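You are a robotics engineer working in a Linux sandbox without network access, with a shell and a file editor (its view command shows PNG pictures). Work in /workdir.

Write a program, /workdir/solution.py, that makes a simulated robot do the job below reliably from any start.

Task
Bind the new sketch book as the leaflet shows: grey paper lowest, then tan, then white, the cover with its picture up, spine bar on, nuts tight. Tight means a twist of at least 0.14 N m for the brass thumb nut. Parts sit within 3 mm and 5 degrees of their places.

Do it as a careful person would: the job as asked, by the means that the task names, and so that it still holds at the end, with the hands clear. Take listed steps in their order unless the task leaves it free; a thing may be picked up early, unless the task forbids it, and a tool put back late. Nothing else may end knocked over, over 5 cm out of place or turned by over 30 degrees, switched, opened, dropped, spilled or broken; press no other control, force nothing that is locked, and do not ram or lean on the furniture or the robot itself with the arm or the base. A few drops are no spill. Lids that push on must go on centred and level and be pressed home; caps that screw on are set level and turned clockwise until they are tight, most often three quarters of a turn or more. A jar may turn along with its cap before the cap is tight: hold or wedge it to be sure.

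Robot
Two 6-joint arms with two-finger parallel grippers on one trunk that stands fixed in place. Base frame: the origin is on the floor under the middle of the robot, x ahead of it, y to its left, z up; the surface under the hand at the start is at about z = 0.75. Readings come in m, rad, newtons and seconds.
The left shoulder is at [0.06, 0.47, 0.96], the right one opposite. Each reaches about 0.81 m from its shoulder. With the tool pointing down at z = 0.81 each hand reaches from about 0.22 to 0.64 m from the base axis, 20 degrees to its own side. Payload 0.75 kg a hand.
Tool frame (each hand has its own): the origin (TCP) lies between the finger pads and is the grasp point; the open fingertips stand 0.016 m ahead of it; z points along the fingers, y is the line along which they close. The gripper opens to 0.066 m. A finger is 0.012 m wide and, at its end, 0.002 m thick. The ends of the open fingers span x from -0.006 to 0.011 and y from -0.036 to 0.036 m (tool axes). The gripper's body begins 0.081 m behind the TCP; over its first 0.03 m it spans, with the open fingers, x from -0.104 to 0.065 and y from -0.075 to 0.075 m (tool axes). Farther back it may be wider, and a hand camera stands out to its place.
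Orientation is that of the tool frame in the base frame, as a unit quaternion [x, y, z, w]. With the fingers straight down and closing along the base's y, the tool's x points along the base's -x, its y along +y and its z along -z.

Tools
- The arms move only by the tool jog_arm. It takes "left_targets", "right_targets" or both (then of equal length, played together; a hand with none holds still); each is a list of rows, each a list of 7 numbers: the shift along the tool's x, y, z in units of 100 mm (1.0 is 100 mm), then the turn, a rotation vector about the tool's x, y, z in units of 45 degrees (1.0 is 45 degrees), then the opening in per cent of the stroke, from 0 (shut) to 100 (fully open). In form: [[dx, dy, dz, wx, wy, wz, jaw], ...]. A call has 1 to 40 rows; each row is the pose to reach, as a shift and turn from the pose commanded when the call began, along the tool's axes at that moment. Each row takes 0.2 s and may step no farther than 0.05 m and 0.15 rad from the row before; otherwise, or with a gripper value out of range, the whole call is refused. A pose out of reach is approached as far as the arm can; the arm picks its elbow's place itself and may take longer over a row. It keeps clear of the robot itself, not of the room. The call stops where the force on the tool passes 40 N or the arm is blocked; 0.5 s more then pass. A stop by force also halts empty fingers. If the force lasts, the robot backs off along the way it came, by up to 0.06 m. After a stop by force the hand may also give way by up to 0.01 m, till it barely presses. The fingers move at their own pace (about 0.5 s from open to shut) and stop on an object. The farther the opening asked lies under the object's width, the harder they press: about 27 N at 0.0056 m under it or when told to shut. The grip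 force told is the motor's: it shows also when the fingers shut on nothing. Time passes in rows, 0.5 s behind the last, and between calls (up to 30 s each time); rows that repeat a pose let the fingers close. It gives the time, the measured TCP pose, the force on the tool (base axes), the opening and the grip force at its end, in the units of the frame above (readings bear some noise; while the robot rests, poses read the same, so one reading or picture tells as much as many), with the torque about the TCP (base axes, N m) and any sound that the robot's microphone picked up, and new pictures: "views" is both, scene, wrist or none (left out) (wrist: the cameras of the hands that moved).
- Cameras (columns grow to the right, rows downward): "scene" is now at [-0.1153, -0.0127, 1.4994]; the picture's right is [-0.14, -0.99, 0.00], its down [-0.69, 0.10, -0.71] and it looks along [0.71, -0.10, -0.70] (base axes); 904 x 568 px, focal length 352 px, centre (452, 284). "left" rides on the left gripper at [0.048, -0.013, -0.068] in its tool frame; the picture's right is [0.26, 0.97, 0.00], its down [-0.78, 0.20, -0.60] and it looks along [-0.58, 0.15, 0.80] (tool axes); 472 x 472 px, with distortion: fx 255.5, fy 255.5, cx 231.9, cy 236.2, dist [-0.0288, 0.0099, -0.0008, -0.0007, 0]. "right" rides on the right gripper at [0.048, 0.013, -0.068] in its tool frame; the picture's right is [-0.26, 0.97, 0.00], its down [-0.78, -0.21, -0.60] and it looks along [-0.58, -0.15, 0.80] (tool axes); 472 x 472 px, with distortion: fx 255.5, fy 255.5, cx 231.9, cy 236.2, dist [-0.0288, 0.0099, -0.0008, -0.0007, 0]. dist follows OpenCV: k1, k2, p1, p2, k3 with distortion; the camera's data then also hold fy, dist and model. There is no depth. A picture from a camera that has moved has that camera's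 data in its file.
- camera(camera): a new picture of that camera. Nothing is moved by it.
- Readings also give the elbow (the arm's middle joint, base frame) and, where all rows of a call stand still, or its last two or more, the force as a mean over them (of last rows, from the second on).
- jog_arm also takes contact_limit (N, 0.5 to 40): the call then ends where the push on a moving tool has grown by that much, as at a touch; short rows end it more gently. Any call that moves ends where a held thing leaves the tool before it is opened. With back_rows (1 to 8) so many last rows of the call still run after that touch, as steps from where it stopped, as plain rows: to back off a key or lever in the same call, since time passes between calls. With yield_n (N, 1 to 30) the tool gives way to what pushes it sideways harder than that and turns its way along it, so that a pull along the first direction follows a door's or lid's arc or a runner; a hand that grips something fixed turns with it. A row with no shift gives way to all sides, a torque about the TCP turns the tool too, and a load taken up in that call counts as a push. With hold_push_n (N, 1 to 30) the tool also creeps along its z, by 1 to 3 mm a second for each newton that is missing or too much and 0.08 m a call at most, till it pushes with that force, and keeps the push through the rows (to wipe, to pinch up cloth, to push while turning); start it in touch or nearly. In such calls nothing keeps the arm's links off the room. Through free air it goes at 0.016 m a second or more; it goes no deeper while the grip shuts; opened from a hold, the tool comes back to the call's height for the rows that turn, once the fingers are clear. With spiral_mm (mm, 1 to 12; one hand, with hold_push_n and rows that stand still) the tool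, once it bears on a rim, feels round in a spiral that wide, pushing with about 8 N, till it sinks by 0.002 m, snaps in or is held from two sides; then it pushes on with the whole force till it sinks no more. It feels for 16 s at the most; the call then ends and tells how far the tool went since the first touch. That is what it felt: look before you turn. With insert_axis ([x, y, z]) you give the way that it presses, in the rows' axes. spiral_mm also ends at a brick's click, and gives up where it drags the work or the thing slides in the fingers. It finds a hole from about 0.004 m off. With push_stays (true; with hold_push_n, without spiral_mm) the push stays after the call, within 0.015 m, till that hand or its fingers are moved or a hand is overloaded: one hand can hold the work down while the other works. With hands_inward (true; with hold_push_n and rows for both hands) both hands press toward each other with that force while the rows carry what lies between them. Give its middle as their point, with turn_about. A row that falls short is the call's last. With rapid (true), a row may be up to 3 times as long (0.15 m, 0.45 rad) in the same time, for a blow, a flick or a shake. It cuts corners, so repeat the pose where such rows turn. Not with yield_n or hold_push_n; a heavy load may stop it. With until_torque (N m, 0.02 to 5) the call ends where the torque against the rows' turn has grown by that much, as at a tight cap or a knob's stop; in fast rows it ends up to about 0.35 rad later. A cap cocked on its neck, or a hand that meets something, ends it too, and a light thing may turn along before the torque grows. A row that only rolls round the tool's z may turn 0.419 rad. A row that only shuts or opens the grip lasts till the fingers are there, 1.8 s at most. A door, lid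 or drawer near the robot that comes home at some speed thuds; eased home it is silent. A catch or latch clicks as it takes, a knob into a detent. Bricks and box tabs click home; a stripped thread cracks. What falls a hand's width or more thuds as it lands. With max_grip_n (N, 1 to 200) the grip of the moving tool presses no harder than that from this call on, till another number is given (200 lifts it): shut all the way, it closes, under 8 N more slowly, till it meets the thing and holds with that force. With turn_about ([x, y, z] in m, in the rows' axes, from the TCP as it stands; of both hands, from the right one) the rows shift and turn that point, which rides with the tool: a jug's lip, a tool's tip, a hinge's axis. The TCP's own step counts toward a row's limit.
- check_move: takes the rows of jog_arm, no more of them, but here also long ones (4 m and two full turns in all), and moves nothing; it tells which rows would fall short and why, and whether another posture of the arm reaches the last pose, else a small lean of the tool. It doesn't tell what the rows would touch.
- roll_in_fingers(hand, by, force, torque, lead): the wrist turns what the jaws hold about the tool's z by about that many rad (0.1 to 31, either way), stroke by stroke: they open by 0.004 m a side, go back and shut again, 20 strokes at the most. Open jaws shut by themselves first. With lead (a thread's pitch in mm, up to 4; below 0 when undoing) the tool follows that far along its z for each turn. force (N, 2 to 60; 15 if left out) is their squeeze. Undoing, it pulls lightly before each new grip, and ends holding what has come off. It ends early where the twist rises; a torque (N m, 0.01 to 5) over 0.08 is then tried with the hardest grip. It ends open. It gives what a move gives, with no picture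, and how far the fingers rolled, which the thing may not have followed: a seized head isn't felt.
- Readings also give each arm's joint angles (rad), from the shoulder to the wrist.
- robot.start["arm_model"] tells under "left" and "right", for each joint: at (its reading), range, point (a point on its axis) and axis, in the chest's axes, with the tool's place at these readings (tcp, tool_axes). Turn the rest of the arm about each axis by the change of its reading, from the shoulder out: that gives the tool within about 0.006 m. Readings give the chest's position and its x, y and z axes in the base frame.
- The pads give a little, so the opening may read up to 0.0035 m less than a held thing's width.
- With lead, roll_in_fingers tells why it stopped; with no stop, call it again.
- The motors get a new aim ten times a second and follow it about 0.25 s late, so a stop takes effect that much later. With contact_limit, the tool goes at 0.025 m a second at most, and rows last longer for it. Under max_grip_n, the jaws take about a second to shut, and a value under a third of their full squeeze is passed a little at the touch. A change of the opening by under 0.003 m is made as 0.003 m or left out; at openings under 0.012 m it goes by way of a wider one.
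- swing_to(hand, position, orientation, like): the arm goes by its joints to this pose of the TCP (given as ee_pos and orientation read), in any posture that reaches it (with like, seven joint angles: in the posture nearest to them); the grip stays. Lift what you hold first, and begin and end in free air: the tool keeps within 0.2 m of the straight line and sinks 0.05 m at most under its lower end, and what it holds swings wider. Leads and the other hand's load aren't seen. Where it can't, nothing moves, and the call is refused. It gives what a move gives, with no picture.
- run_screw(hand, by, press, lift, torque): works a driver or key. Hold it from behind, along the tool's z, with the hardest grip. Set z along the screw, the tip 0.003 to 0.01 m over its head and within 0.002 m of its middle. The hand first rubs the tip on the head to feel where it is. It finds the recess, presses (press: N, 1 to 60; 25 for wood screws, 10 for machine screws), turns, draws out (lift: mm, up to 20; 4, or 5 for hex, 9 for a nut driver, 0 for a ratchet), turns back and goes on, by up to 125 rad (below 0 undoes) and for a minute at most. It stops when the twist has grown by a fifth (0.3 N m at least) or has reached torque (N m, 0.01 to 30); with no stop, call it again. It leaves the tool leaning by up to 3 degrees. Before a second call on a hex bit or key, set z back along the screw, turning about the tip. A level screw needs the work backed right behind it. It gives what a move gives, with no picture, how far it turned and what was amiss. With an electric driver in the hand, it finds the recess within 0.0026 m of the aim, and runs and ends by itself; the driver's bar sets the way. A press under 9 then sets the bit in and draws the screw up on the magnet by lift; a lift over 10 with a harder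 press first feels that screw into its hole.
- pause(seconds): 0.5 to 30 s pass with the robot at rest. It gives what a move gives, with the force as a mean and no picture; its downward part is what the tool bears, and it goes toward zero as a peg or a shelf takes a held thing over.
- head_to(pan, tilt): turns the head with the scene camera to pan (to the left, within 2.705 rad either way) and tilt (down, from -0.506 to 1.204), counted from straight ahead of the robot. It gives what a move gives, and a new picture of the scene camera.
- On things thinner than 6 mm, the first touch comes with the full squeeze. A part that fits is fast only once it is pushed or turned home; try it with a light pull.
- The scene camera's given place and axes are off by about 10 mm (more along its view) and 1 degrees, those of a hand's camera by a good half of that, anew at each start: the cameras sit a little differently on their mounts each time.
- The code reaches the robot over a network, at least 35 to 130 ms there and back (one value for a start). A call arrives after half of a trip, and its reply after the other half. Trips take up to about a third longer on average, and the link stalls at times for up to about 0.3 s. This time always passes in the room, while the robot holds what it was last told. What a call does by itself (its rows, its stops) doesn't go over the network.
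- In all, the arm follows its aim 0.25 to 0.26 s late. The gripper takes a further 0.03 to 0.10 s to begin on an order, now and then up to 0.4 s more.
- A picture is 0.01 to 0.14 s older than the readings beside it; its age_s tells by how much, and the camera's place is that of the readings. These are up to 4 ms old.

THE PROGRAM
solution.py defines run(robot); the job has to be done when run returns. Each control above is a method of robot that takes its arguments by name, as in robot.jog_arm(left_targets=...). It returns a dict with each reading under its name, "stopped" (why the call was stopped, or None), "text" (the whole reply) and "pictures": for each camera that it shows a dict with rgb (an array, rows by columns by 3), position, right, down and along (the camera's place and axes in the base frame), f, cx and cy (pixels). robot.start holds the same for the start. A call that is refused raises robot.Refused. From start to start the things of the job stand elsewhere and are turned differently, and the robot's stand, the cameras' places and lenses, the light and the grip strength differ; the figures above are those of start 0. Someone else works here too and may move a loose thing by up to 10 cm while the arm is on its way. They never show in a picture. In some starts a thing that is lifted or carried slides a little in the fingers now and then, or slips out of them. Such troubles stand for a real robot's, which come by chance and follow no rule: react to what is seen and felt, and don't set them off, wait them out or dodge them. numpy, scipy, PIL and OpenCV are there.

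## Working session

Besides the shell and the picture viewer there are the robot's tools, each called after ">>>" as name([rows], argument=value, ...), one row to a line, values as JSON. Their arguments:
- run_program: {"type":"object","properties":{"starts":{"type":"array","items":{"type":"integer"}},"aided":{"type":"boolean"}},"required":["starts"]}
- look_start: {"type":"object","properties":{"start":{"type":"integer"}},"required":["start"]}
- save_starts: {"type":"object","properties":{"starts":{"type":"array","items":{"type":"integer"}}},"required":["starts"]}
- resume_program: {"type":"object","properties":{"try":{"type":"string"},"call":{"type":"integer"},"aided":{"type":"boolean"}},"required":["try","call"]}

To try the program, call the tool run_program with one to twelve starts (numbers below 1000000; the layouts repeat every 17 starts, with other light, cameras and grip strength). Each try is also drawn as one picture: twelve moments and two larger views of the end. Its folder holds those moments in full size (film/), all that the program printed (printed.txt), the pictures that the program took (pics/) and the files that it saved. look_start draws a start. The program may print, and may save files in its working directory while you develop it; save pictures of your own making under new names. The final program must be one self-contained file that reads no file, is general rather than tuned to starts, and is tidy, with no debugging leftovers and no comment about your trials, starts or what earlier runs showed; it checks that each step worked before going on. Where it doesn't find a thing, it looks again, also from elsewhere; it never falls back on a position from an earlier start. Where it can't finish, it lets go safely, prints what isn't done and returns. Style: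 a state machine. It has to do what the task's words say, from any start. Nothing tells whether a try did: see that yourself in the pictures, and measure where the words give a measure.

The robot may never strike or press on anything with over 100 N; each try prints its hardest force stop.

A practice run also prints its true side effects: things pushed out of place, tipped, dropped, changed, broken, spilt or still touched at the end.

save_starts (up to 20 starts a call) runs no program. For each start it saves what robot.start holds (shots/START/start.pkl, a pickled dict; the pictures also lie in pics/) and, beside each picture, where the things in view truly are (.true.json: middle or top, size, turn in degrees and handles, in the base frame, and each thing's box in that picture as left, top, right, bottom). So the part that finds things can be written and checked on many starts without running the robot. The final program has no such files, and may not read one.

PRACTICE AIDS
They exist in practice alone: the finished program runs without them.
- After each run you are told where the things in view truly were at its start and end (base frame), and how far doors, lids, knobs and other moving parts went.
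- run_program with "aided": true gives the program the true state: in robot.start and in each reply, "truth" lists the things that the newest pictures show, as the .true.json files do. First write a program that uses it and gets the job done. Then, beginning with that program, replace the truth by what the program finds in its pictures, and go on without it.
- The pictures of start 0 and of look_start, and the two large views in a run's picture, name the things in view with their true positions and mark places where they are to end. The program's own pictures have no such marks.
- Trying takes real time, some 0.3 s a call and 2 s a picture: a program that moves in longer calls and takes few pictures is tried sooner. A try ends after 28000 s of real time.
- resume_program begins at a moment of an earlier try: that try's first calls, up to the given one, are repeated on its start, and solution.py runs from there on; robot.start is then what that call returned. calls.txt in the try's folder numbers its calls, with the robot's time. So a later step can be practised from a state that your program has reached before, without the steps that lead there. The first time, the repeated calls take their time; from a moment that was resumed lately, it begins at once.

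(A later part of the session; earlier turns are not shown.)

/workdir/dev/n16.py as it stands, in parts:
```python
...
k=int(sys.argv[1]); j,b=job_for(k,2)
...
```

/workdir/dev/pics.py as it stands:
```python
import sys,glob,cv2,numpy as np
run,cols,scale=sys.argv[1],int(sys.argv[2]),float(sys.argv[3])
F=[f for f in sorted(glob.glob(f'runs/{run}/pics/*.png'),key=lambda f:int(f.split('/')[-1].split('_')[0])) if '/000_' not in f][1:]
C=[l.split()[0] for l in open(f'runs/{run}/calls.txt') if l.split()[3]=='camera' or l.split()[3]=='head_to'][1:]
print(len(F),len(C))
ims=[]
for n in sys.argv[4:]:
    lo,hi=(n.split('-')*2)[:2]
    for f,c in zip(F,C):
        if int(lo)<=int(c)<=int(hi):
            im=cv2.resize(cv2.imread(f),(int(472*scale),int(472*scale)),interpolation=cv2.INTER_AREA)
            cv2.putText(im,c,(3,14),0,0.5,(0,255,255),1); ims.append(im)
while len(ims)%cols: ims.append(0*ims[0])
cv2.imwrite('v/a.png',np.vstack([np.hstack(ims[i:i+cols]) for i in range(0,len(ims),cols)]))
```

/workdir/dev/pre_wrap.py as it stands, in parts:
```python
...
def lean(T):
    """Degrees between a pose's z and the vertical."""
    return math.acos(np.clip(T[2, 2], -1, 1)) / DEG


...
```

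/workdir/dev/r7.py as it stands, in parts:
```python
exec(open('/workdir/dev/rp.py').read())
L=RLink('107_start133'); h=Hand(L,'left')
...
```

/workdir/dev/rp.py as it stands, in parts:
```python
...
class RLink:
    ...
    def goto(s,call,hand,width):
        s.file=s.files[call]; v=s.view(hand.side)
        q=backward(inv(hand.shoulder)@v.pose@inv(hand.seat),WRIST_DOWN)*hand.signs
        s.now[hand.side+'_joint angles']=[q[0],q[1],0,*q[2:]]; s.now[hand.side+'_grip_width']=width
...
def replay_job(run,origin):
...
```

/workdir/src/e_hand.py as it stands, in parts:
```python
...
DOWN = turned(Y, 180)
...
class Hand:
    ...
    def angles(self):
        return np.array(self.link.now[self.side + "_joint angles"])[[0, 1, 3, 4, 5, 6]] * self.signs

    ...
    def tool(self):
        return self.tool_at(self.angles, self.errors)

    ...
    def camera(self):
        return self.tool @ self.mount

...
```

```bash
cd /workdir && cat src/e_hand.py
```

```text
# ------------------------------------------------------------------ the arms

UPPER_ARM, FOREARM, WRIST = np.array([0.05955, 0, 0.3]), 0.3, 0.1998
LOW = np.array([-3.0, -1.78, 0.06, -3.0, -1.80, -3.0])
HIGH = np.array([3.0, 1.20, 3.05, 3.0, 2.15, 3.0])
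ADAPTATION = np.array([0.3, 0.5, 0.5, 0.2, 0.2, 0.2])
REACH, FULL_REACH = 0.588, 0.599      # from the shoulder to the wrist: for fine work, and with the arm near straight
STROKE = 0.066
FELL_SHORT = "out of reach"      # in the robot's reply
DOWN = turned(Y, 180)
WRIST_DOWN = np.array([0, 0, 1.5, 0, 1.5, 0])            # the posture for work from above
WRIST_LEVEL = np.array([0.7, 0, 2.0, 0, 0, 0])          # with the tool in the arm's plane
WRIST_UP = np.array([0.8, 0, 2.5, 1.0, -0.6, -0.6])      # the right arm's posture with a plate
BODY = [block((-0.3, 0.15), (-0.2, 0.2), (0, 1.7), DARK), block((-0.3, 0.13), (-0.56, 0.56), (0.8, 1.06), DARK)]


class Trouble(Exception):
    """A step didn't work."""


def forward(q):
    """The tool's pose from the shoulder."""
    upper = rot(Z * q[0]) @ rot(Y * q[1])
    fore = upper @ rot(Y * q[2])
    R = fore @ rot(Z * q[3]) @ rot(Y * q[4]) @ rot(Z * q[5])
    return pose(upper @ UPPER_ARM + fore[:, 2] * FOREARM + R[:, 2] * WRIST, R)


def backward(T, near):
    """The joint angles for a pose from the shoulder, elbow up, or None."""
    w = T[:3, 3] - T[:3, 2] * WRIST
    upper, kink = norm(UPPER_ARM), math.atan2(UPPER_ARM[0], UPPER_ARM[2])
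    cosine = (w @ w - upper ** 2 - FOREARM ** 2) / (2 * upper * FOREARM)
    if abs(cosine) > 0.995:
        return None
    bend = math.acos(cosine)
    waist = math.atan2(w[1], w[0])
    lift = (math.atan2(norm(w[:2]), w[2]) - kink
            - math.atan2(FOREARM * math.sin(bend), upper + FOREARM * cosine))
    M = (rot(Z * waist) @ rot(Y * (lift + bend + kink))).T @ T[:3, :3]
    both = [np.array([waist, lift, bend + kink, math.atan2(s * M[1, 2], s * M[0, 2]),
                      s * math.acos(np.clip(M[2, 2], -1, 1)), math.atan2(s * M[2, 1], -s * M[2, 0])])
            for s in (1, -1)]
    return min(both, key=lambda q: np.abs(q - near)[:5].sum())


def loads(q):
    """Lever arms of the arm's weight at the shoulder, the elbow and the wrist."""
    wrist = forward(q)[:2, 2] @ [math.cos(q[0]), math.sin(q[0])]
    elbow = 0.3 * math.sin(q[1] + q[2]) + 0.06 * wrist
    return np.array([0.474 * math.sin(q[1] + 0.196) + elbow, elbow, wrist])


def dead_band(q):
    """By how much a resting joint's command exceeds its reading: the middle and half the width."""
    shoulder, elbow, _ = loads(q)
    return (np.array([0, -0.037 * shoulder - 0.003, -0.017 * elbow, 0, 0, 0]),
            np.array([0.0025, 0.005 + 0.024 * abs(shoulder), 0.003 + 0.008 * abs(elbow), 0.002, 0.003, 0.003]))


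def between(A, B, step, turn):
    """Poses along the straight way from A to B, without A."""
    twist = to_twist(inv(A) @ B)
    n = max(1, math.ceil(max(norm(twist[:3]) / step, norm(twist[3:]) / turn)))
    return [A @ from_twist(twist * k / n) for k in range(1, n + 1)]


class Link:
    """The robot with its newest readings."""

    def __init__(self, robot):
        self.robot, self.now = robot, dict(robot.start)

    def call(self, name, **arguments):
        try:
            reply = getattr(self.robot, name)(**arguments)
        except self.robot.Refused as refusal:
            raise Trouble(f"{name} was refused: {refusal}")
        self.now.update(reply)
        return reply

    def view(self, camera):
        return View(self.call("camera", camera=camera)["pictures"][camera])


class Hand:
    """One arm. It is moved in the board's frame and learns its own errors from its camera.

    The errors are a Kalman filter's state: the joints' offsets, their sag, the
    board's place and the camera's seat.
    """
    JOINTS, SAG, BOARD, SEAT = slice(0, 6), slice(6, 9), slice(9, 15), slice(15, 21)

    def __init__(self, link, side):
        self.link, self.side = link, side
        s = 1 if side == "left" else -1
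        self.signs = np.array([-s, 1, 1, -s, 1, -s])
        self.shoulder = shifted(0.06, 0.47 * s, 0.96)
        along, right = np.array([-0.5764, 0.153 * s, 0.8027]), np.array([0.2562 * s, 0.9666, 0])
        self.seat = pose((0.0476, -0.0127 * s, -0.068), upright(np.c_[right, np.cross(along, right), along]))
        self.opening = self.width       # what the fingers are told with every move
        self.forget_command()
        self.start_afresh()

    def start_afresh(self):
        self.board, self.errors = np.eye(4), np.zeros(21)
        self.lost = 0                   # pictures in a row in which it hasn't found the board
        self.doubt = np.diag(np.r_[np.array([0.5, 0.7, 0.7, 1.2, 1.2, 3.5, 0.5, 0.5, 0.3]) * DEG,
                                   0.015, 0.015, 0.003, np.array([0.15, 0.15, 1.2]) * DEG,
                                   0.004, 0.004, 0.006, np.full(3, 0.35 * DEG)] ** 2)

    # ---- where it is

    @property
    def angles(self):
        return np.array(self.link.now[self.side + "_joint angles"])[[0, 1, 3, 4, 5, 6]] * self.signs

    @property
    def width(self):
        return self.link.now[self.side + "_grip_width"]

    @property
    def jaw(self):
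        return float(np.clip(self.opening / STROKE * 100, 0, 100))

    def holds(self, width, within=0.003):
        return (self.link.now[self.side + "_finger_force"] > 3
                and abs(self.width + 0.0007 - width) < min(within, width * 0.6))

    @property
    def twist(self):
        """The torque with which the tool turns something clockwise."""
        return -self.tool[:3, 2] @ self.link.now[self.side + "_torque"]

    def bent(self, q, errors):
        return errors[self.JOINTS] + np.insert(errors[self.SAG] * loads(q), [0, 2, 3], 0)

    def root(self, errors):
        return inv(self.board @ from_twist(errors[self.BOARD])) @ self.shoulder

    def tool_at(self, q, errors):
        return self.root(errors) @ forward(q + self.bent(q, errors))

    @property
    def tool(self):
        return self.tool_at(self.angles, self.errors)

    @property
    def mount(self):
        return self.seat @ from_twist(self.errors[self.SEAT])

    @property
    def camera(self):
        return self.tool @ self.mount

    @property
    def body(self):
        """The robot's own trunk and shoulders."""
        return placed(inv(self.board), BODY)

    def solve(self, T, near=WRIST_DOWN, roll=None):
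        """The readings at which the tool truly has the pose T (but for its roll, if given), or None."""
        q = backward(inv(self.root(self.errors)) @ T, near)
        if q is None:
            return None
        q = q - self.bent(q, self.errors)
        q[5] = (q[5] + math.pi) % (2 * math.pi) - math.pi if roll is None else roll
        return q if (q > LOW).all() and (q < HIGH).all() else None

    def stretch(self, T):
        """How far the wrist is from the shoulder with the tool at T."""
        return norm(T[:3, 3] - T[:3, 2] * WRIST - self.root(self.errors)[:3, 3])

    def within_reach(self, T):
        """The pose T, leaning back towards the shoulder as far as the arm needs."""
        axis = unit(np.cross(T[:3, 3] - self.root(self.errors)[:3, 3], Z))
        leaning = (pose(T[:3, 3], rot(axis * degrees * DEG) @ T[:3, :3]) for degrees in range(45))
        return next((U for U in leaning if self.stretch(U) < REACH), T)

    def outwards(self, place):
        """The heading from the shoulder to a place, in degrees."""
        x, y = place[:2] - self.root(self.errors)[:2, 3]
        return math.atan2(y, x) / DEG

    def fits(self, T, obstacles, width, near=WRIST_DOWN, reach=REACH):
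        """Whether the arm reaches T in about this posture, and the hand has room there."""
        q = self.solve(T, near)
        if self.stretch(T) > reach or q is None or np.minimum(q - LOW, HIGH - q)[3:].min() < 0.3:
            return False
        points = apply(T, hand_skin(width))
        return all(solid.distance(points).min() > 0.0015 for solid in obstacles)

    # ---- what it sees

    def look(self):
        view = self.link.view(self.side)
        view.pose = self.camera
        for finger in placed(inv(self.mount), Finger.pair(self.width)):
            corners = finger.corners[:, :2] / np.maximum(finger.corners[:, 2:], 0.004) * view.focal + view.centre
            tip = corners[:2].mean(0)
            outline = np.vstack([corners, tip + 4 * (corners[[2, 5]] - tip)])
            cv2.fillConvexPoly(view.mask, cv2.convexHull(outline.astype(np.int32)), 1)
        view.mask = cv2.dilate(view.mask, np.ones((9, 9), np.uint8))
        return view

    def _slopes(self, predict):
        T = predict(self.errors)
        return T, np.array([to_twist(inv(T) @ predict(self.errors + 1e-5 * e)) / 1e-5 for e in np.eye(21)]).T

    def _learn(self, view, model, others, predict, samples, least):
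        """Locates a model whose pose in the camera's frame depends on the errors, and updates these."""
        guess, J = self._slopes(predict)
        noise = spread(0.0003, 0.05) ** 2
        fit = locate(view, model, others, guess, np.linalg.cholesky(2 * J @ self.doubt @ J.T + 5 * noise), samples)
        if fit.share < least or fit.count < 40:
            return None
        before, information = self.errors.copy(), fit.information @ inv(np.eye(6) + noise @ fit.information)
        for _ in range(2):
            T, J = self._slopes(predict)
            doubt = inv(inv(self.doubt) + J.T @ information @ J)
            miss = to_twist(inv(T) @ fit.place) + J @ (self.errors - before)
            self.errors = before + doubt @ J.T @ information @ miss
        self.doubt = doubt
        return fit

    def learn_seat(self, view, scenery):
        """Finds the camera's seat from the fingers' edges."""
        mask, view.mask = view.mask, np.zeros_like(view.mask)
        fit = self._learn(view, Finger.pair(self.width), placed(inv(view.pose), scenery),
                          lambda errors: inv(self.seat @ from_twist(errors[self.SEAT])), 3000, 0.6)
        view.mask = mask
        return fit is not None

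    def learn_place(self, view, model, scenery, samples=600):
        """Finds the hand's true pose from a picture of things whose place on the board is known."""
        q, camera, doubt = self.angles, view.pose, self.doubt.copy()

        def predict(errors):
            return inv(self.tool_at(q, errors) @ self.seat @ from_twist(errors[self.SEAT])) @ camera

        for samples, least in ((samples, 0.4), (4000, 0.55)):
            fit = self._learn(view, placed(inv(camera), model), placed(inv(camera), scenery), predict, samples, least)
            if fit:
                view.pose, self.lost = camera @ inv(fit.place), 0
                return
            self.doubt_board(0.01)
        self.doubt = doubt
        self.lost += 1

    def doubt_board(self, shift):
        """Allows for the loose board having been pushed."""
        self.doubt[self.BOARD, self.BOARD] += np.diag([shift, shift, 0, 0, 0, 2 * shift]) ** 2

    # ---- how it moves

    def row(self, q):
        """A joint command as a row, which counts from the last command."""
        twist = to_twist(inv(forward(self.command)) @ forward(q))
        return [*map(float, twist * np.repeat([10, 4 / math.pi], 3)), self.jaw]

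    def allowed(self, poses):
        """Whether the robot would come down to all these poses. It keeps the arm well clear of its own body."""
        path = [self.solve(T, self.angles) for T in poses]
        if any(q is None for q in path):
            return False
        rows = [self.row(q + sum(dead_band(q))) for q in path]
        return "every row is in reach" in self.link.call("check_move", **{self.side + "_targets": rows})["text"]

    def play(self, commands):
        """Sends joint commands as rows. Returns why the move was stopped or fell short, or None."""
        path = [self.command]
        for q in commands:
            for n in itertools.count(1):
                leg = np.linspace(path[-1], q, n + 1)
                steps = np.array([to_twist(inv(forward(a)) @ forward(b)) for a, b in zip(leg, leg[1:])])
                if max(norm(steps[:, :3], axis=1).max() / 0.045, norm(steps[:, 3:], axis=1).max() / 0.135,
                       np.abs(leg[1] - leg[0]).max() / 0.2) <= 1:
                    break
            path += list(leg[1:])
        amiss = None
        for first in range(1, len(path), 40):
            chunk = path[first:first + 40]
            reply = self.link.call("jog_arm", **{self.side + "_targets": [self.row(q) for q in chunk]})
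            self.doubt[self.JOINTS, self.JOINTS] += np.diag(
                np.minimum(np.abs(chunk[-1] - self.command), 0.1) * 0.02) ** 2
            self.command = chunk[-1]
            if reply["stopped"] or FELL_SHORT in reply["text"]:
                self.forget_command()
                amiss = reply["stopped"] or FELL_SHORT
            if reply["stopped"]:
                break
        return amiss

    def forget_command(self):
        """Reckons the robot's command anew from the readings, after the robot has changed it by itself."""
        self.command = self.angles + dead_band(self.angles)[0]
        self.long_moves = 0
        self.slack = np.zeros((2, 6))      # what each joint needs beyond its dead band, going down and going up

    def drive(self, path):
        """Goes through joint angles, with each command set beyond the joint's friction."""
        travel = np.ptp([self.angles, *path], axis=0)
        self.slack *= np.exp(-travel / 0.3)
        commands, last, lead, way = [], self.angles, self.command - self.angles, np.zeros(6, int)
        for q in path:
            moves = np.abs(q - last) > 0.0014
            way = np.where(moves, np.sign(q - last), way).astype(int)
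            middle, half = dead_band(q)
            lead = np.where(way == 0, lead, middle + way * half + np.where(way > 0, *self.slack[::-1]))
            last = np.where(moves, q, last)
            commands.append(last + lead)
        amiss = self.play(commands)
        if amiss:
            return amiss
        short = (last - self.angles) * (way != 0)
        if np.abs(short).max() > 0.1:
            self.forget_command()
        elif travel.max() > 0.15:
            self.long_moves += 1
            drift = short * max(0.15, 1 / (self.long_moves + 0.3))
            self.command, short = self.command - drift, short - drift
        self.slack = np.clip(self.slack + short * np.where([way < 0, way > 0], ADAPTATION, 0.2), -0.015, 0.015)
        return None

    def plan(self, poses, step, whole=True):
        path = [self.angles]
        for here, goal in zip([self.tool, *poses], poses):
            for T in between(here, goal, step, step * 3.3):
                q = self.solve(T, path[-1])
                if q is None and whole:
                    raise Trouble(f"the {self.side} hand can't reach {np.round(T[:3, 3], 3)}")
                path += [] if q is None else [q]
        return path[1:]

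    def swing(self, T):
        """Moves the tool straight to T, while the last joint takes the way that its range leaves."""
        here, path, end = self.tool, [self.angles], self.solve(T)
        if end is None:
            raise Trouble(f"the {self.side} hand can't reach {np.round(T[:3, 3], 3)}")
        bend = unit(np.cross(here[:3, 2], T[:3, 2])) * math.acos(np.clip(here[:3, 2] @ T[:3, 2], -1, 1))
        way = T[:3, 3] - here[:3, 3]
        n = math.ceil(max(norm(way) / 0.035, (norm(bend) + abs(end[5] - path[0][5])) / 0.12, 1))
        for s in np.arange(1, n + 1) / n:
            U = pose(here[:3, 3] + s * way, rot(s * bend) @ here[:3, :3])
            q = self.solve(U, WRIST_DOWN, (1 - s) * path[0][5] + s * end[5])
            path += [] if q is None else [q]
        self.go(path[1:])

    def route(self, goal, obstacles, load=None):
        """Goes to other joint angles by a way that has room. `load`: points of what it holds, in the tool's frame."""
        def room(q):
            T = self.tool_at(q, self.errors)
            own = clearance(obstacles, apply(T, hand_skin(self.width)[::7]))
            return own if load is None else min(own, clearance(obstacles + body, apply(T, load)))

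        if goal is None:
            raise Trouble(f"the {self.side} arm has no posture for where it is to go")
        body, rng = self.body, np.random.default_rng(0)
        least = min(0.04, 0.8 * room(self.angles), 0.8 * room(goal))
        for scatter in np.linspace(0, 1, 400):
            via = np.clip((self.angles + goal) / 2 + scatter * rng.normal(size=6) * [0.4, 0.5, 0.6, 1, 1, 1], LOW, HIGH)
            path = np.vstack([np.linspace(self.angles, via, 13)[1:], np.linspace(via, goal, 13)[1:]])
            if all(room(q) > least for q in path):
                say('route', self.angles.round(1), via.round(1), goal.round(1), 'room %.0f scatter %.2f' % (least * 1000, scatter))
                self.go(path if scatter else [goal])
                break
        if np.abs(self.angles - goal).max() > 0.3:
            raise Trouble(f"the {self.side} arm finds no way into its next posture")

    def slide(self, T):
        """Moves the tool to T with its y across the arm's plane, so that the wrist can pass its straight position."""
        root, path = self.root(self.errors), []
        for U in between(self.tool, T, 0.008, 0.05):
            across = unit(np.cross(root[:3, 2], (U - root)[:3, 3]))
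            side = unit(np.cross(across, U[:3, 2]))
            path.append(self.solve(pose(U[:3, 3], np.c_[side, across, np.cross(side, across)]), WRIST_LEVEL))
        if any(q is None for q in path):
            raise Trouble(f"the {self.side} hand can't reach {np.round(T[:3, 3], 3)}")
        self.go(path)

    def go(self, path):
        amiss = self.drive(path)
        if amiss not in (None, FELL_SHORT):
            raise Trouble(f"the {self.side} arm was stopped: {amiss}")

    def move(self, *poses, step=0.035):
        """Moves the tool along straight lines through poses."""
        self.go(self.plan(poses, step))

    def withdraw(self, *poses, step=0.02):
        """As move, but only as far as the arm reaches."""
        self.go(self.plan(poses, step, whole=False))

    def settle(self, T, within=0.001, tries=3):
        """Corrects the pose until the tool is at T."""
        for _ in range(tries):
            miss = to_twist(inv(self.tool) @ T)
            if norm(miss[:3]) < within and norm(miss[3:]) < 8 * within:
                return
            self.move(T, step=0.01)

    def lower(self, T, within, tries=4):
        """Comes down to T and corrects the pose sideways, but never upwards."""
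        for _ in range(tries):
            self.move(shifted(z=np.clip(self.tool[2, 3] - T[2, 3], -0.002, 0)) @ T, step=0.008)
            miss = (self.tool - T)[:3, 3]
            if norm(miss[:2]) < within and -0.004 < miss[2] < 0.002:
                return

    def lean_down(self, shoulder, elbow, rows=1):
        """Sets two resting joints' commands, in halves of their dead bands, so that the hand doesn't creep upwards."""
        command, (middle, half) = self.command.copy(), dead_band(self.angles)
        command[1:3] = (self.angles + middle)[1:3] + half[1:3] * [shoulder, elbow]
        self.play([command] * rows)

    def roll(self, angle, step=0.4):
        """Turns the last joint alone."""
        n = math.ceil(abs(angle) / step)
        rows = [[0, 0, 0, 0, 0, float(angle * k / n * 4 / math.pi), self.jaw] for k in range(1, n + 1)]
        self.command = self.command + [0, 0, 0, 0, 0, angle]
        if self.link.call("jog_arm", **{self.side + "_targets": rows})["stopped"]:
            self.forget_command()

    def grip(self, opening, rows=3):
        self.opening = opening
        self.play([self.command] * rows)
```

```bash
cd /workdir && cat > /tmp/c.py <<'E'
exec(open('/workdir/dev/rp.py').read())
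job=replay_job('111_start142',(0.425,-0.095))
h=job.left
for c in (481,490,500,509,632,635,637,641,650,655,662,675,677,681,685,688):
    job.link.goto(c,h,0.04)
    print(c,h.angles.round(2),(h.tool[:3,3]*1000).round(1),'lean',round(lean(h.tool@DOWN),1))
E
python /tmp/c.py; python dev/pics.py 111_start142 2 1.5 641 650 655 662; sed -n '/def nut_on_post/,/^def /p;/def spot_nuts/,/^def /p' src/f_search.py; sed -n '1,/def take_up/p' src/h_job.py
```

```text
seat True
481 [-0.91  0.94  0.76 -0.04  1.29 -2.69] [ 0.8 84.2 89.1] lean 8.6
490 [-0.91  0.94  0.76 -0.04  1.31 -2.69] [-1.1 85.  91.4] lean 8.1
500 [-0.91  0.95  0.72 -0.04  1.34 -2.69] [-1.1 83.2 98.2] lean 8.0
509 [-0.92  0.96  0.71 -0.04  1.36 -2.69] [-5.3 83.8 95.3] lean 6.9
632 [-0.98  0.77  0.95 -0.03  1.38 -0.01] [-60.3  99.9 124.8] lean 2.8
635 [-0.98  0.93  0.78 -0.03  1.39 -0.01] [-47.6  78.7  85.2] lean 2.9
637 [-0.98  0.94  0.8  -0.03  1.36 -0.01] [-47.4  77.5  78.7] lean 3.1
641 [-0.98  0.92  0.78 -0.04  1.39 -2.7 ] [-47.1  76.1  95.4] lean 3.7
650 [-0.98  0.95  0.74 -0.04  1.46 -2.69] [-52.   82.5  91.1] lean 2.1
655 [-0.75  0.65  1.36 -0.36  0.9   0.97] [ -1.8 148.3  87.2] lean 21.7
662 [-0.92  0.73  0.95 -0.04  1.45 -0.25] [-41.9 125.7 150.1] lean 2.6
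675 [-0.99  0.83  0.91 -0.04  1.4   0.88] [-67.3  91.5 108.4] lean 2.4
677 [-1.    0.85  0.93 -0.04  1.35  0.88] [-68.5  90.   90.1] lean 2.5
681 [-1.    0.85  0.96 -0.04  1.32  0.88] [-68.3  91.5  79.4] lean 2.5
685 [-0.99  0.7   1.08 -0.04  1.35  0.  ] [-80.  113.6 125.1] lean 2.5
688 [-1.02  0.59  1.45  0.02  0.76 -0.06] [-74.2  96.   91.7] lean 19.9
288 288
def spot_nuts(view, scenery):
    """Where a picture shows brass things of a nut's size."""
    plan = Plan(view, scenery, 0.007)
    brass = plan.tint([0, 1, -1], 0.11, 0.19)
    count, labels = cv2.connectedComponents((plan.match(brass, 0.016, 0.016) > 0.55).astype(np.uint8))
    spots = [plan.points[labels == k].mean(0) for k in range(1, count)]
    return [np.average(plan.points, (0, 1),
                       (brass * (norm(plan.PLACES - p[:2], axis=2) < 0.018))[..., None].repeat(3, 2))
            for p in spots]


def spot_bar(view, scenery):
def nut_on_post(view, scenery, guess, doubt, least):
    """The pose of an upright nut near a guess; None if less than a share of it shows there."""
    fit = find(view, NUT, scenery, guess, spread([doubt, doubt, 0.002], 0), 600, 3)
    say('  post', tw(inv(guess) @ fit.place), round(fit.share, 2), shows_brass(view, fit.place))
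    near = norm((fit.place - guess)[:2, 3]) < 0.006
    return fit.place if fit.share > least and near and shows_brass(view, fit.place) else None


# ------------------------------------------------------------------ the job

TABLE_HEIGHT = 0.75
TRAVEL_X, TRAVEL_Z = 0.08, 0.11
HEAD_POSES = ((0.0, 0.9), (-0.15, 0.8), (0.15, 1.0))
WATCH = shifted(0.005, 0.085, 0.14) @ turned(Z, -90) @ turned(Y, -15) @ DOWN       # the left hand over the posts
SIDE_VIEW = shifted(-0.002, 0.155, 0.085) @ turned(Z, -90) @ turned(Y, -20) @ DOWN
LOOKOUTS = ((-0.13, 0.20, 0.22, 0), (0, 0.22, 0.22, 0), (-0.02, 0.11, 0.15, -40), (-0.08, 0.36, 0.22, 0),
            (-0.12, 0.06, 0.22, -60), (0.08, 0.32, 0.20, -20), (0.06, 0.10, 0.17, -70), (-0.05, 0.30, 0.25, 90))
CLEARINGS = ((-0.09, 0.24), (-0.08, 0.17), (-0.02, 0.255), (0.06, 0.24))
PLATE_LOOKOUTS = ((-0.13, -0.14, 0), (-0.14, -0.20, 50), (-0.15, -0.10, 25), (-0.14, -0.27, 0), (-0.12, -0.03, 40))
# About where the middle of a plate lands that slips out of the fingers.
FALLS = (shifted(-0.07, -0.13, 0.035) @ turned(Y, -12), shifted(-0.07, -0.15, 0.07) @ turned(X, -35),
         shifted(-0.05, -0.25, 0.035), shifted(-0.06, -0.02, 0.04),
         *(shifted(-0.02, y, 0.095) @ turned(X, -90) for y in (-0.13, -0.165)))
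ASIDE = shifted(-0.1, 0.38, 0.25) @ DOWN      # the left hand out of the way, and the room that it takes there
LEFT_ROOM = [block((-0.5, 0.1), (0.27, 0.6), (0.2, 1), DARK)]
OVER_BOOK = shifted(z=0.11) @ turned(X, -40)      # a plate on its way to the posts
FINGERTIPS = shifted(-0.0043, 0, -0.016)      # the tool's pose from the middle of its fingertips
# A plate goes onto the posts tilted about x and y, which keeps the gripper off the board and the arm off the robot.
THREAD_TILTS = ((-10, 0), (-11, 1), (-12, 2), (-14, 2))
LIFT = 0.265                      # takes a plate over its neighbours even if it has slid down in the fingers
NUT_OPENING, STROKE_OPENING, BAR_OPENING = 0.034, 0.030, 0.042
NUT_WIDTH, THREAD_PITCH, GRIP_Z, HOVER = 0.0198, 0.0008, 0.0588, 0.022
SLOPE_ON_WALL = 0.05              # of a book whose spine lies on the jig's end wall
BOOK_PLAY = 0.0025                # how far the book may slide out of its jig before it is drawn back
STAY, PRESS = (0.5, 0.8), (1.15, 1.3)    # for Hand.lean_down
LONG_STROKE, HARD_STROKE = 5.4, 1.8      # rad
TIGHT_TWIST, FULL_TWIST = 0.17, 0.25     # readings, which include some 0.03 N m of the wrist's friction
MOST_STATES, MOST_TROUBLES, MOST_STROKES = 400, 25, 16


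def posture_for(hold):
    """The right arm's posture with a plate that it holds from the side or by its free end."""
    return WRIST_UP if hold[0, 2] > 0.6 else WRIST_DOWN


class Job(Bench):
    """The state machine. Each state is a method that returns the next one, or raises Trouble."""

    def __init__(self, robot):
        super().__init__()
        self.link = Link(robot)
        self.left, self.right = Hand(self.link, "left"), Hand(self.link, "right")
        self.surveyed = False
        self.held = None           # the tool's pose in the frame of what it holds
        self.loose = None          # the pose of the thing that is to be picked up
        self.strokes = Counter()   # post -> hard strokes made on its nut
        self.troubles = 0

    @property
    def carrier(self):
        """The hand whose turn it is."""
        return self.right if self.part in PLATES else self.left

    @property
    def change(self):
        """From -1 to 1 and different after each trouble, so that no try is repeated exactly."""
        return math.sin(2 * self.troubles)

    @property
    def slid(self):
        """Whether a plate is held so far off its place that the gripper's motor could meet those in the rack."""
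        return self.part in PLATES and (norm((self.held - self.part.hold)[:2, 3]) > 0.018
                                        or lean(inv(self.part.hold) @ self.held) > 20)

    def run(self):
        state = self.find_board
        for count in itertools.count():
            say('==', state.__name__); save_state(self, state.__name__)
            try:
                state = state()
            except Trouble as trouble:
                print(f"{state.__name__}: {trouble}")
                say('TROUBLE', trouble)
                self.troubles += 1
                state = self.recover
            if state is None or debug_stop(state):
                return
            if count > MOST_STATES or self.troubles > MOST_TROUBLES:
                state = self.give_up

    # ---- the left hand's ways

    def travel(self, T, opening=0):
        """Takes the left hand to T. It turns and changes its opening where it is clear of the book and the leaflet."""
        hand = self.left
        up, over = (shifted(z=max(0, TRAVEL_Z - U[2, 3])) @ U for U in (hand.tool, T))
        start, end = (shifted(min(0, TRAVEL_X - U[0, 3])) @ U for U in (up, over))
        if norm(start - hand.tool) > 0.01:
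            hand.withdraw(up, start, step=0.025)
        hand.opening = opening
        hand.swing(end)
        if norm(end - T) > 0:
            hand.move(over, T, step=0.025)

    def watch_from(self, T):
        """Takes the open left hand to T, unless it is there."""
        if norm(to_twist(inv(self.left.tool) @ T)) > 0.02:
            self.travel(T, STROKE)
            self.left.settle(T, 0.003)

    def lookouts(self):
        """Pictures of the board from one place after another."""
        for x, y, z, way in LOOKOUTS:
            self.travel(self.left.within_reach(shifted(x, y, z) @ turned(Z, way) @ DOWN), STROKE)
            yield self.bearings(self.left, 2000)

    def choose(self, options, width, but=None, onward=(), reach=REACH):
        """The cheapest of (cost, pose) options where the left hand has room, also on its way there and on; or None."""
        hand, obstacles = self.left, self.obstacles(but) + self.left.body
        for _, wanted in sorted(options, key=lambda option: option[0]):
            if hand.stretch(wanted) < reach:
                T = self.off_ground(wanted, width)
                way = (T, T @ shifted(z=-0.035), shifted(z=0.035) @ T, *(shift @ T for shift in onward))
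                if norm(T - wanted) < 0.006 and all(hand.fits(U, obstacles, width, reach=reach) for U in way):
                    return T
        return None

    def nudge(self, start, steps, but=None):
        """Moves the left hand's shut fingertips from a point by some shifts, flat side first. False without room."""
        hand, way = self.left, steps[-1]
        poses = (pose(start) @ turned(Z, hand.outwards(start) + turn) @ turned(Y, -pitch)
                 @ turned(Z, roll) @ DOWN @ FINGERTIPS
                 for pitch in range(0, 51, 5) for turn in range(-60, 61, 10) for roll in range(-160, 181, 20))
        options = ((lean(T @ DOWN) - 30 * abs(T[:2, 1] @ unit(way[:2])), T) for T in poses)
        T = self.choose(options, 0, but, [shifted(*s * way[:2]) for s in (0.3, 0.6, 1)], FULL_REACH)
        if T is None:
            return False
        self.travel(T @ shifted(z=-0.03))
        self.bearings(hand, 1000)
        hand.move(T, step=0.01)
        hand.settle(T, 0.0015)
        hand.move(*(pose(step) @ T for step in steps), step=0.004)
        hand.withdraw(hand.tool @ shifted(z=-0.03))
        return True

    # ---- states: getting to know the place

    def find_board(self):
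        self.surveyed = False
        for hand, side in ((self.left, 1), (self.right, -1)):
            hand.start_afresh()
            hand.withdraw(shifted(z=max(0, 1.06 - hand.tool[2, 3])) @ hand.tool, step=0.035)
            hand.opening = STROKE
            hand.go([hand.solve(shifted(0.32, 0.58 * side, 1.06) @ DOWN)])
        pan, tilt = HEAD_POSES[self.troubles % len(HEAD_POSES)]
        self.link.call("head_to", pan=pan, tilt=tilt)
        view = self.link.view("scene")
        guess = shifted(0.475, 0, TABLE_HEIGHT - TABLE_Z)
        fit = find(view, BOARD + self.stack[-1:], placed(guess, SURROUNDINGS + self.stack[:-1]), guess,
                   spread([0.05, 0.07, 0.01], [1, 1, 4]), 8000, 3)
        if fit.share < 0.45:
            raise Trouble("the board with the jig isn't found")
        eye = view.pose[:3, 3]
        middle = eye + rot(np.cross(fit.place[:3, 2], Z)) @ (fit.place[:3, 3] - eye)
        for hand in (self.left, self.right):
            hand.board = level(pose(middle, fit.place[:3, :3]), TABLE_HEIGHT - TABLE_Z)
            if not hand.learn_seat(hand.look(), [block((-2, 2), (-2, 2), (-0.1, TABLE_Z), TABLE.colour)]):
                raise Trouble(f"the {hand.side} camera doesn't see its fingers")
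        return self.survey

    def survey(self):
        """Lets each hand learn its errors from several pictures of the board."""
        rounds = {self.right: (shifted(-0.14, -0.14, 0.28) @ turned(Y, -15),
                               shifted(-0.12, -0.12, 0.28) @ turned(Z, 50) @ turned(Y, -10),
                               shifted(-0.14, -0.27, 0.28)),
                  self.left: (shifted(-0.13, 0.20, 0.22), shifted(0, 0.22, 0.22),
                              shifted(-0.02, 0.11, 0.15) @ turned(Z, -40))}
        for hand, poses in rounds.items():
            seen = 0
            for T in poses:
                hand.move(hand.within_reach(T @ DOWN))
                self.bearings(hand, 4000)
                seen += not hand.lost
            if seen < 2:
                raise Trouble(f"the {hand.side} camera doesn't find the board")
        return self.study_rack if len(self.rack) == len(PLATES) else self.take_up

    def study_rack(self):
        hand = self.right
        for x, y, z in ((-0.14, -0.27, 0.28), (-0.17, -0.29, 0.25), (-0.17, -0.24, 0.25)):
            hand.move(hand.within_reach(shifted(x, y, z) @ DOWN))
            rack = read_rack(self.bearings(hand, 4000), BOARD + SURROUNDINGS)
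            if rack:
                self.rack = rack
                return self.take_up
        raise Trouble("the papers and the cover aren't told apart in the rack")

    def take_up(self):
```

View /workdir/v/a.png

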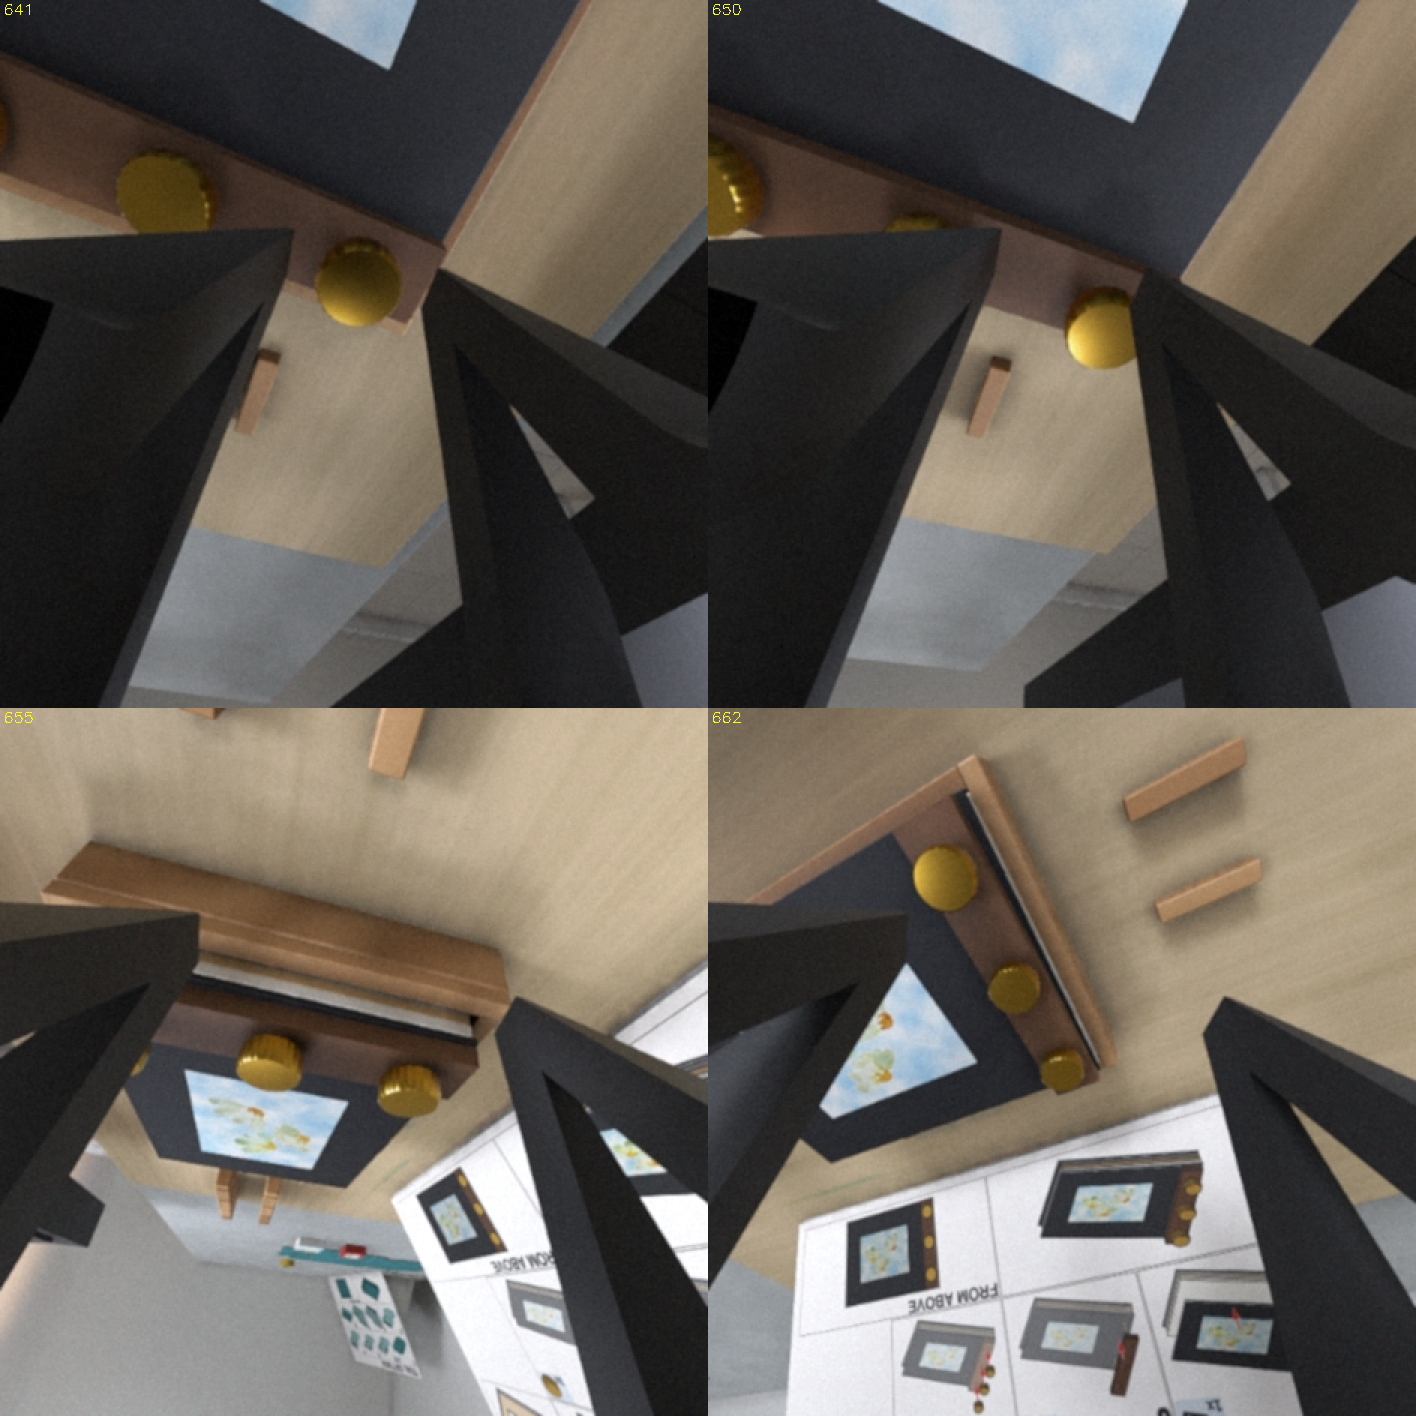

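```bash
cd /workdir && cat > solution.py <<'E'
def run(robot):
    print(robot.start["text"])
    r = robot.camera(camera="scene")
    for t in r.get("truth", []):
        print(t)
E
```

```text
(no output)
```

>>> resume_program(try="111_start142", call=646, aided=true)

```text
start 142: the program ran to its end; ended at 840 s after 1 calls; force stops 0; side effects: sb nut1 is still touched; picture: runs/112_start142/film.png
truly, at the start (base frame, m): back cover with posts middle [0.425, -0.095, 0.804], turned -90.0 degrees; grey paper block middle [0.415, -0.345, 0.86], turned 167.0 degrees; tan paper block middle [0.415, -0.435, 0.86], turned 143.0 degrees; white paper block middle [0.415, -0.3, 0.86], turned 152.0 degrees; front cover with daisies middle [0.415, -0.388, 0.863], turned 90.0 degrees; spine bar middle [0.415, 0.08, 0.776], turned -90.0 degrees; brass thumb nut middle [0.299, 0.025, 0.769], turned -146.0 degrees; brass thumb nut middle [0.373, 0.123, 0.769], turned 121.0 degrees; brass thumb nut middle [0.422, 0.293, 0.756], turned 125.0 degrees; binding drawing board middle [0.515, -0.13, 0.773], turned -90.0 degrees; leaflet middle [0.672, -0.13, 0.895], turned -90.0 degrees
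truly, at the end (base frame, m): back cover with posts middle [0.406, -0.081, 0.804], turned -89.0 degrees; tan paper block middle [0.405, -0.079, 0.797], turned -90.0 degrees; front cover with daisies middle [0.405, -0.081, 0.806], turned -90.0 degrees; spine bar middle [0.405, 0.0, 0.811], turned -89.0 degrees; brass thumb nut middle [0.405, 0.0, 0.821], turned 158.0 degrees; brass thumb nut middle [0.358, -0.001, 0.826], turned -6.0 degrees; brass thumb nut middle [0.452, 0.0, 0.821], turned 114.0 degrees; binding drawing board middle [0.497, -0.116, 0.773], turned -89.0 degrees; leaflet middle [0.654, -0.114, 0.895], turned -89.0 degrees
 0.8335]
left_orientation: [0.336, 0.942, -0.01, -0.015]
left_wrist_force: [1.0, -2.8, -0.8]
left_torque: [0.17, 0.07, 0.02]
left_grip_width: 0.0173
left_finger_force: 0.9
left_joint angles: [0.983, 0.962, 0.0, 0.777, 0.033, 1.417, 0.291]
left_elbow: [0.215, 0.237, 1.0831]
right_ee_pos: [0.4748, -0.4601, 1.0692]
right_orientation: [0.28, 0.674, 0.142, 0.669]
right_wrist_force: [0.4, 0.0, -0.3]
right_torque: [0.01, 0.0, -0.01]
right_grip_width: 0.0242
right_finger_force: 0.0
right_joint angles: [0.208, -0.241, 0.0, 2.47, 0.639, -0.693, 0.11]
right_elbow: [0.0471, -0.4731, 1.266]
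left joints allow a turn about the tool's z of: [3.316, -2.618]
chest position: [-0.0, -0.0, 0.96]
chest axes: [[1.0, 0.0, 0.0], [0.0, 1.0, 0.0], [0.0, 0.0, 1.0]]
head pan, tilt: [0.0, 0.901]
stopped in row 9 (left hand): the held thing left the tool; the commanded pose is now the measured one
{'name': 'back cover with posts', 'centre': [0.406, -0.081, 0.804], 'size': [0.19, 0.135, 0.036], 'yaw': -89.0, 'tilt': 0, 'foot_top_z': [0.786, 0.822]}
{'name': 'grey paper block', 'centre': [0.406, -0.079, 0.792], 'size': [0.186, 0.131, 0.005], 'yaw': -89.0, 'tilt': 0, 'foot_top_z': [0.789, 0.794]}
{'name': 'tan paper block', 'centre': [0.405, -0.079, 0.797], 'size': [0.186, 0.131, 0.005], 'yaw': -90.0, 'tilt': 0, 'foot_top_z': [0.794, 0.799]}
{'name': 'white paper block', 'centre': [0.405, -0.079, 0.802], 'size': [0.186, 0.131, 0.005], 'yaw': -90.0, 'tilt': 0, 'foot_top_z': [0.799, 0.804]}
{'name': 'front cover with daisies', 'centre': [0.405, -0.081, 0.806], 'size': [0.19, 0.135, 0.003], 'yaw': -90.0, 'tilt': 0, 'foot_top_z': [0.804, 0.807]}
{'name': 'spine bar', 'centre': [0.405, 0.0, 0.811], 'size': [0.024, 0.135, 0.008], 'yaw': -89.0, 'tilt': 0, 'foot_top_z': [0.807, 0.815]}
{'name': 'brass thumb nut', 'centre': [0.405, 0.0, 0.821], 'size': [0.021, 0.021, 0.012], 'yaw': 158.0, 'tilt': 0, 'foot_top_z': [0.815, 0.828]}
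{'name': 'brass thumb nut', 'centre': [0.358, -0.001, 0.826], 'size': [0.021, 0.021, 0.012], 'yaw': -6.0, 'tilt': 0, 'foot_top_z': [0.82, 0.832]}
{'name': 'brass thumb nut', 'centre': [0.452, 0.0, 0.821], 'size': [0.021, 0.021, 0.012], 'yaw': 114.0, 'tilt': 0, 'foot_top_z': [0.815, 0.828]}
{'name': 'binding drawing board', 'centre': [0.497, -0.116, 0.773], 'size': [0.7, 0.52, 0.046], 'yaw': -89.0, 'tilt': 0, 'foot_top_z': [0.75, 0.795]}
{'name': 'leaflet', 'centre': [0.654, -0.114, 0.895], 'size': [0.42, 0.193, 0.265], 'yaw': -89.0, 'tilt': 0, 'foot_top_z': [0.762, 1.028]}
```

```bash
cd /workdir && cp dev/final_v5.py solution.py && cp -r src src_old14 && cat > /tmp/d.py <<'E'
import glob,re
import numpy as np
tot=0
for d in sorted(glob.glob('runs/*_start*'),key=lambda d:int(d.split('/')[1].split('_')[0])):
    n=int(d.split('/')[1].split('_')[0])
    if n<85: continue
    try: L=[l.split() for l in open(d+'/calls.txt')]
    except: continue
    t=np.array([float(l[1]) for l in L]); k=[l[3] for l in L]; dt=np.r_[0,np.diff(t)]
    cams=[i for i in range(len(L)) if k[i]=='camera']
    # a stroke: between two pictures 6..12 jogs, the last is a roll back of ~3.4 s
    out=[]
    for a,b in zip(cams,cams[1:]):
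        seg=dt[a+1:b]
        if 5<=len(seg)<=11 and a>250 and 1.5<seg[0]<2.5 and seg[-2]<1.5 and seg[-3]<2.3 and seg[-4]>1.9 and seg[-5]<1.4 and seg[-1]>1.0:
            out.append((L[a][0],round(seg[-4],1),round(seg[-1],1)))
    tot+=len(out)
    odd=[o for o in out if o[1]<3.4]
    print(d[5:],len(out),odd)
print(tot)
E
python /tmp/d.py | awk '$2>0 || NF==1' | cut -c1-160 | tail -70; sed -n '/^class View/,/^def /p' src/c_vision.py | head -70; sed -n '/def resting_nut/,/^def /p' src/f_search.py
```

```text
107_start139 13 []
107_start130 12 []
107_start138 12 []
107_start134 13 []
107_start133 2 []
107_start135 9 []
107_start131 14 []
107_start136 5 []
107_start137 14 []
107_start132 16 []
107_start140 12 []
107_start129 12 []
109_start133 8 []
110_start133 9 []
111_start143 14 []
111_start152 15 []
111_start141 12 []
111_start151 14 []
111_start148 14 []
111_start145 14 []
111_start147 18 []
111_start144 17 []
111_start146 14 []
111_start150 14 []
111_start142 8 [('641', np.float64(3.0), np.float64(1.9))]
111_start149 12 []
112_start142 7 []
324
class View:
    """A picture with its lens and the camera's pose. `mask` marks what the hand's own fingers hide."""

    def __init__(self, picture):
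        self.rgb = np.asarray(picture["rgb"])
        self.focal = np.array([picture["f"], picture.get("fy", picture["f"])])
        self.centre = np.array([picture["cx"], picture["cy"]], float)
        self.dist = np.array(picture.get("dist", np.zeros(5)), float)
        self.pose = pose(picture["position"], upright(np.c_[picture["right"], picture["down"], picture["along"]]))
        self.mask = np.zeros(self.rgb.shape[:2], np.uint8)
        self._blurred = {}

    def project(self, points):
        z = np.maximum(points[..., 2], 1e-4)
        x, y = points[..., 0] / z, points[..., 1] / z
        k1, k2, p1, p2, k3 = self.dist
        r = np.minimum(x * x + y * y, 3)
        g = 1 + r * (k1 + r * (k2 + r * k3))
        return np.stack([x * g + 2 * p1 * x * y + p2 * (r + 2 * x * x),
                         y * g + p1 * (r + 2 * y * y) + 2 * p2 * x * y], -1) * self.focal + self.centre

    def rays(self, pixels):
        pixels = np.asarray(pixels, float)
        rays = np.concatenate([(pixels - self.centre) / self.focal, np.ones(pixels.shape[:-1] + (1,))], -1)
        for _ in range(3):
            rays[..., :2] += (pixels - self.project(rays)) / self.focal
        return rays

    def shows(self, pixels, margin=4):
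        limit = np.array(self.mask.shape[::-1]) - 1
        u = np.clip(np.rint(pixels), 0, limit).astype(int)
        return ((pixels > margin) & (pixels < limit - margin)).all(-1) & (self.mask[u[..., 1], u[..., 0]] == 0)

    def colours(self, pixels, blur=0.7):
        """Brightness and two colour differences at pixels."""
        if blur not in self._blurred:
            self._blurred[blur] = cv2.GaussianBlur(self.rgb.astype(np.float32) @ OPPONENT.T, (0, 0), blur)
        grid = pixels.reshape(len(pixels), -1, 2).astype(np.float32)
        values = cv2.remap(self._blurred[blur], grid, None, cv2.INTER_LINEAR, borderMode=cv2.BORDER_REPLICATE)
        return values.reshape(pixels.shape[:-1] + (3,))


class Edges:
    """The edges that a model at T (in the camera's frame) should show among other solids."""

    def __init__(self, view, T, model, others, spacing, reach=1.5):
        self.view = view
        parts = [solid.outline(inv(T)[:3, 3]) for solid in model]
        points, ways, rims = (np.concatenate(column) for column in zip(*parts))
        owner = np.concatenate([np.full(len(part[0]), k) for k, part in enumerate(parts)])
        seen = apply(T, points)
        pixels = view.project(seen)
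        along = view.project(apply(T, points + ways)) - pixels
        inside = view.shows(pixels) & (seen[:, 2] > 0.01)
        dense = np.where(rims | np.array([solid.round for solid in model])[owner], 2.5, 1.0)
        keep = np.flatnonzero(np.diff(np.floor(np.cumsum(norm(along, axis=1) * inside * dense) / spacing), prepend=0))
        seen, pixels, normals = seen[keep], pixels[keep], unit(along[keep]) @ [[0, 1], [-1, 0]]
        rays = np.vstack([seen / seen[:, 2:], view.rays(pixels + reach * normals), view.rays(pixels - reach * normals)])
        depth, colour, light = cast(placed(T, model) + list(others), rays, view.pose[2, :3])
        colour, light = colour.reshape(3, -1, 3), light.reshape(3, -1, 1)
        contrast = (colour[1] * light[1] - colour[2] * light[2]) @ OPPONENT.T
        contrast = np.nan_to_num(contrast - np.clip(contrast, -SHADING, SHADING)) * ~rims[keep, None]
        good = (depth[:len(keep)] > seen[:, 2] - 0.0005) & ((colour[1] != colour[2]).any(1) | rims[keep])
        self.points, self.normals, self.contrast = points[keep][good], normals[good], contrast[good]
        self.owner, self.rims = owner[keep][good], rims[keep][good]
        self.sure = norm(self.contrast, axis=1)
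        self.weight = np.where(self.rims, 1.0, np.clip(self.sure / 40, 0.35, 1))

    def response(self, steps):
        """How far steps in colour across the edges go the way that is expected, if one is."""
def resting_nut(sights, scenery):
    """A nut's pose from two sights of it, each a picture and a spot; None where they disagree."""
    eyes = np.array([view.pose[:3, 3] for view, _ in sights])
    rays = unit(np.array([spot for _, spot in sights]) - eyes)
    nearest = eyes + np.linalg.lstsq((rays * [[1], [-1]]).T, eyes[1] - eyes[0], rcond=None)[0][:, None] * rays
    middle = nearest.mean(0)
    floors = ground(scenery, middle[:2] + 0.004 * np.array([[0, 0], [1, 0], [-1, 0], [0, 1], [0, -1]]))
    floor = floors[np.abs(middle[2] - 0.008 - floors).argmin()]
    if norm(nearest[0] - nearest[1]) > 0.005 or abs(middle[2] - 0.008 - floor) > 0.012:
        return None
    options = []
    for tilt, height in NUT_RESTS.items():
        starts = eyes + rays * (floor + height - eyes[:, 2:]) / rays[:, 2:]
        for way in range(0, 360, 30) if tilt % 180 else [0]:
            fits = [find_nut(view, scenery, shifted(*p) @ turned(Z, way) @ turned(Y, tilt),
                             0.002, 10 * bool(tilt % 180))
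                    for (view, _), p in zip(sights, starts)]
            merit = np.mean([fit.merit for fit in fits]) + 0.03 * (tilt == 0)
            if tilt == 180:
                merit += 0.8 * np.mean([shows_hole(view, fit.place) for (view, _), fit in zip(sights, fits)]) - 0.3
            options.append((merit, pose(np.mean([fit.place[:3, 3] for fit in fits], 0),
                                        upright(sum(fit.place[:3, :3] for fit in fits)))))
    merit, T = max(options, key=lambda option: option[0])
    say('rest', {t: round(max(m for m, U in options if abs(lean(U) - t) < 3), 2) for t in NUT_RESTS}, (T[:3, 3] * 1000).round(1), T[:3, 2].round(2), 'tri', (middle * 1000).round(1))
    return T if merit > 0.45 else None


def read_rack(view, scenery):
```

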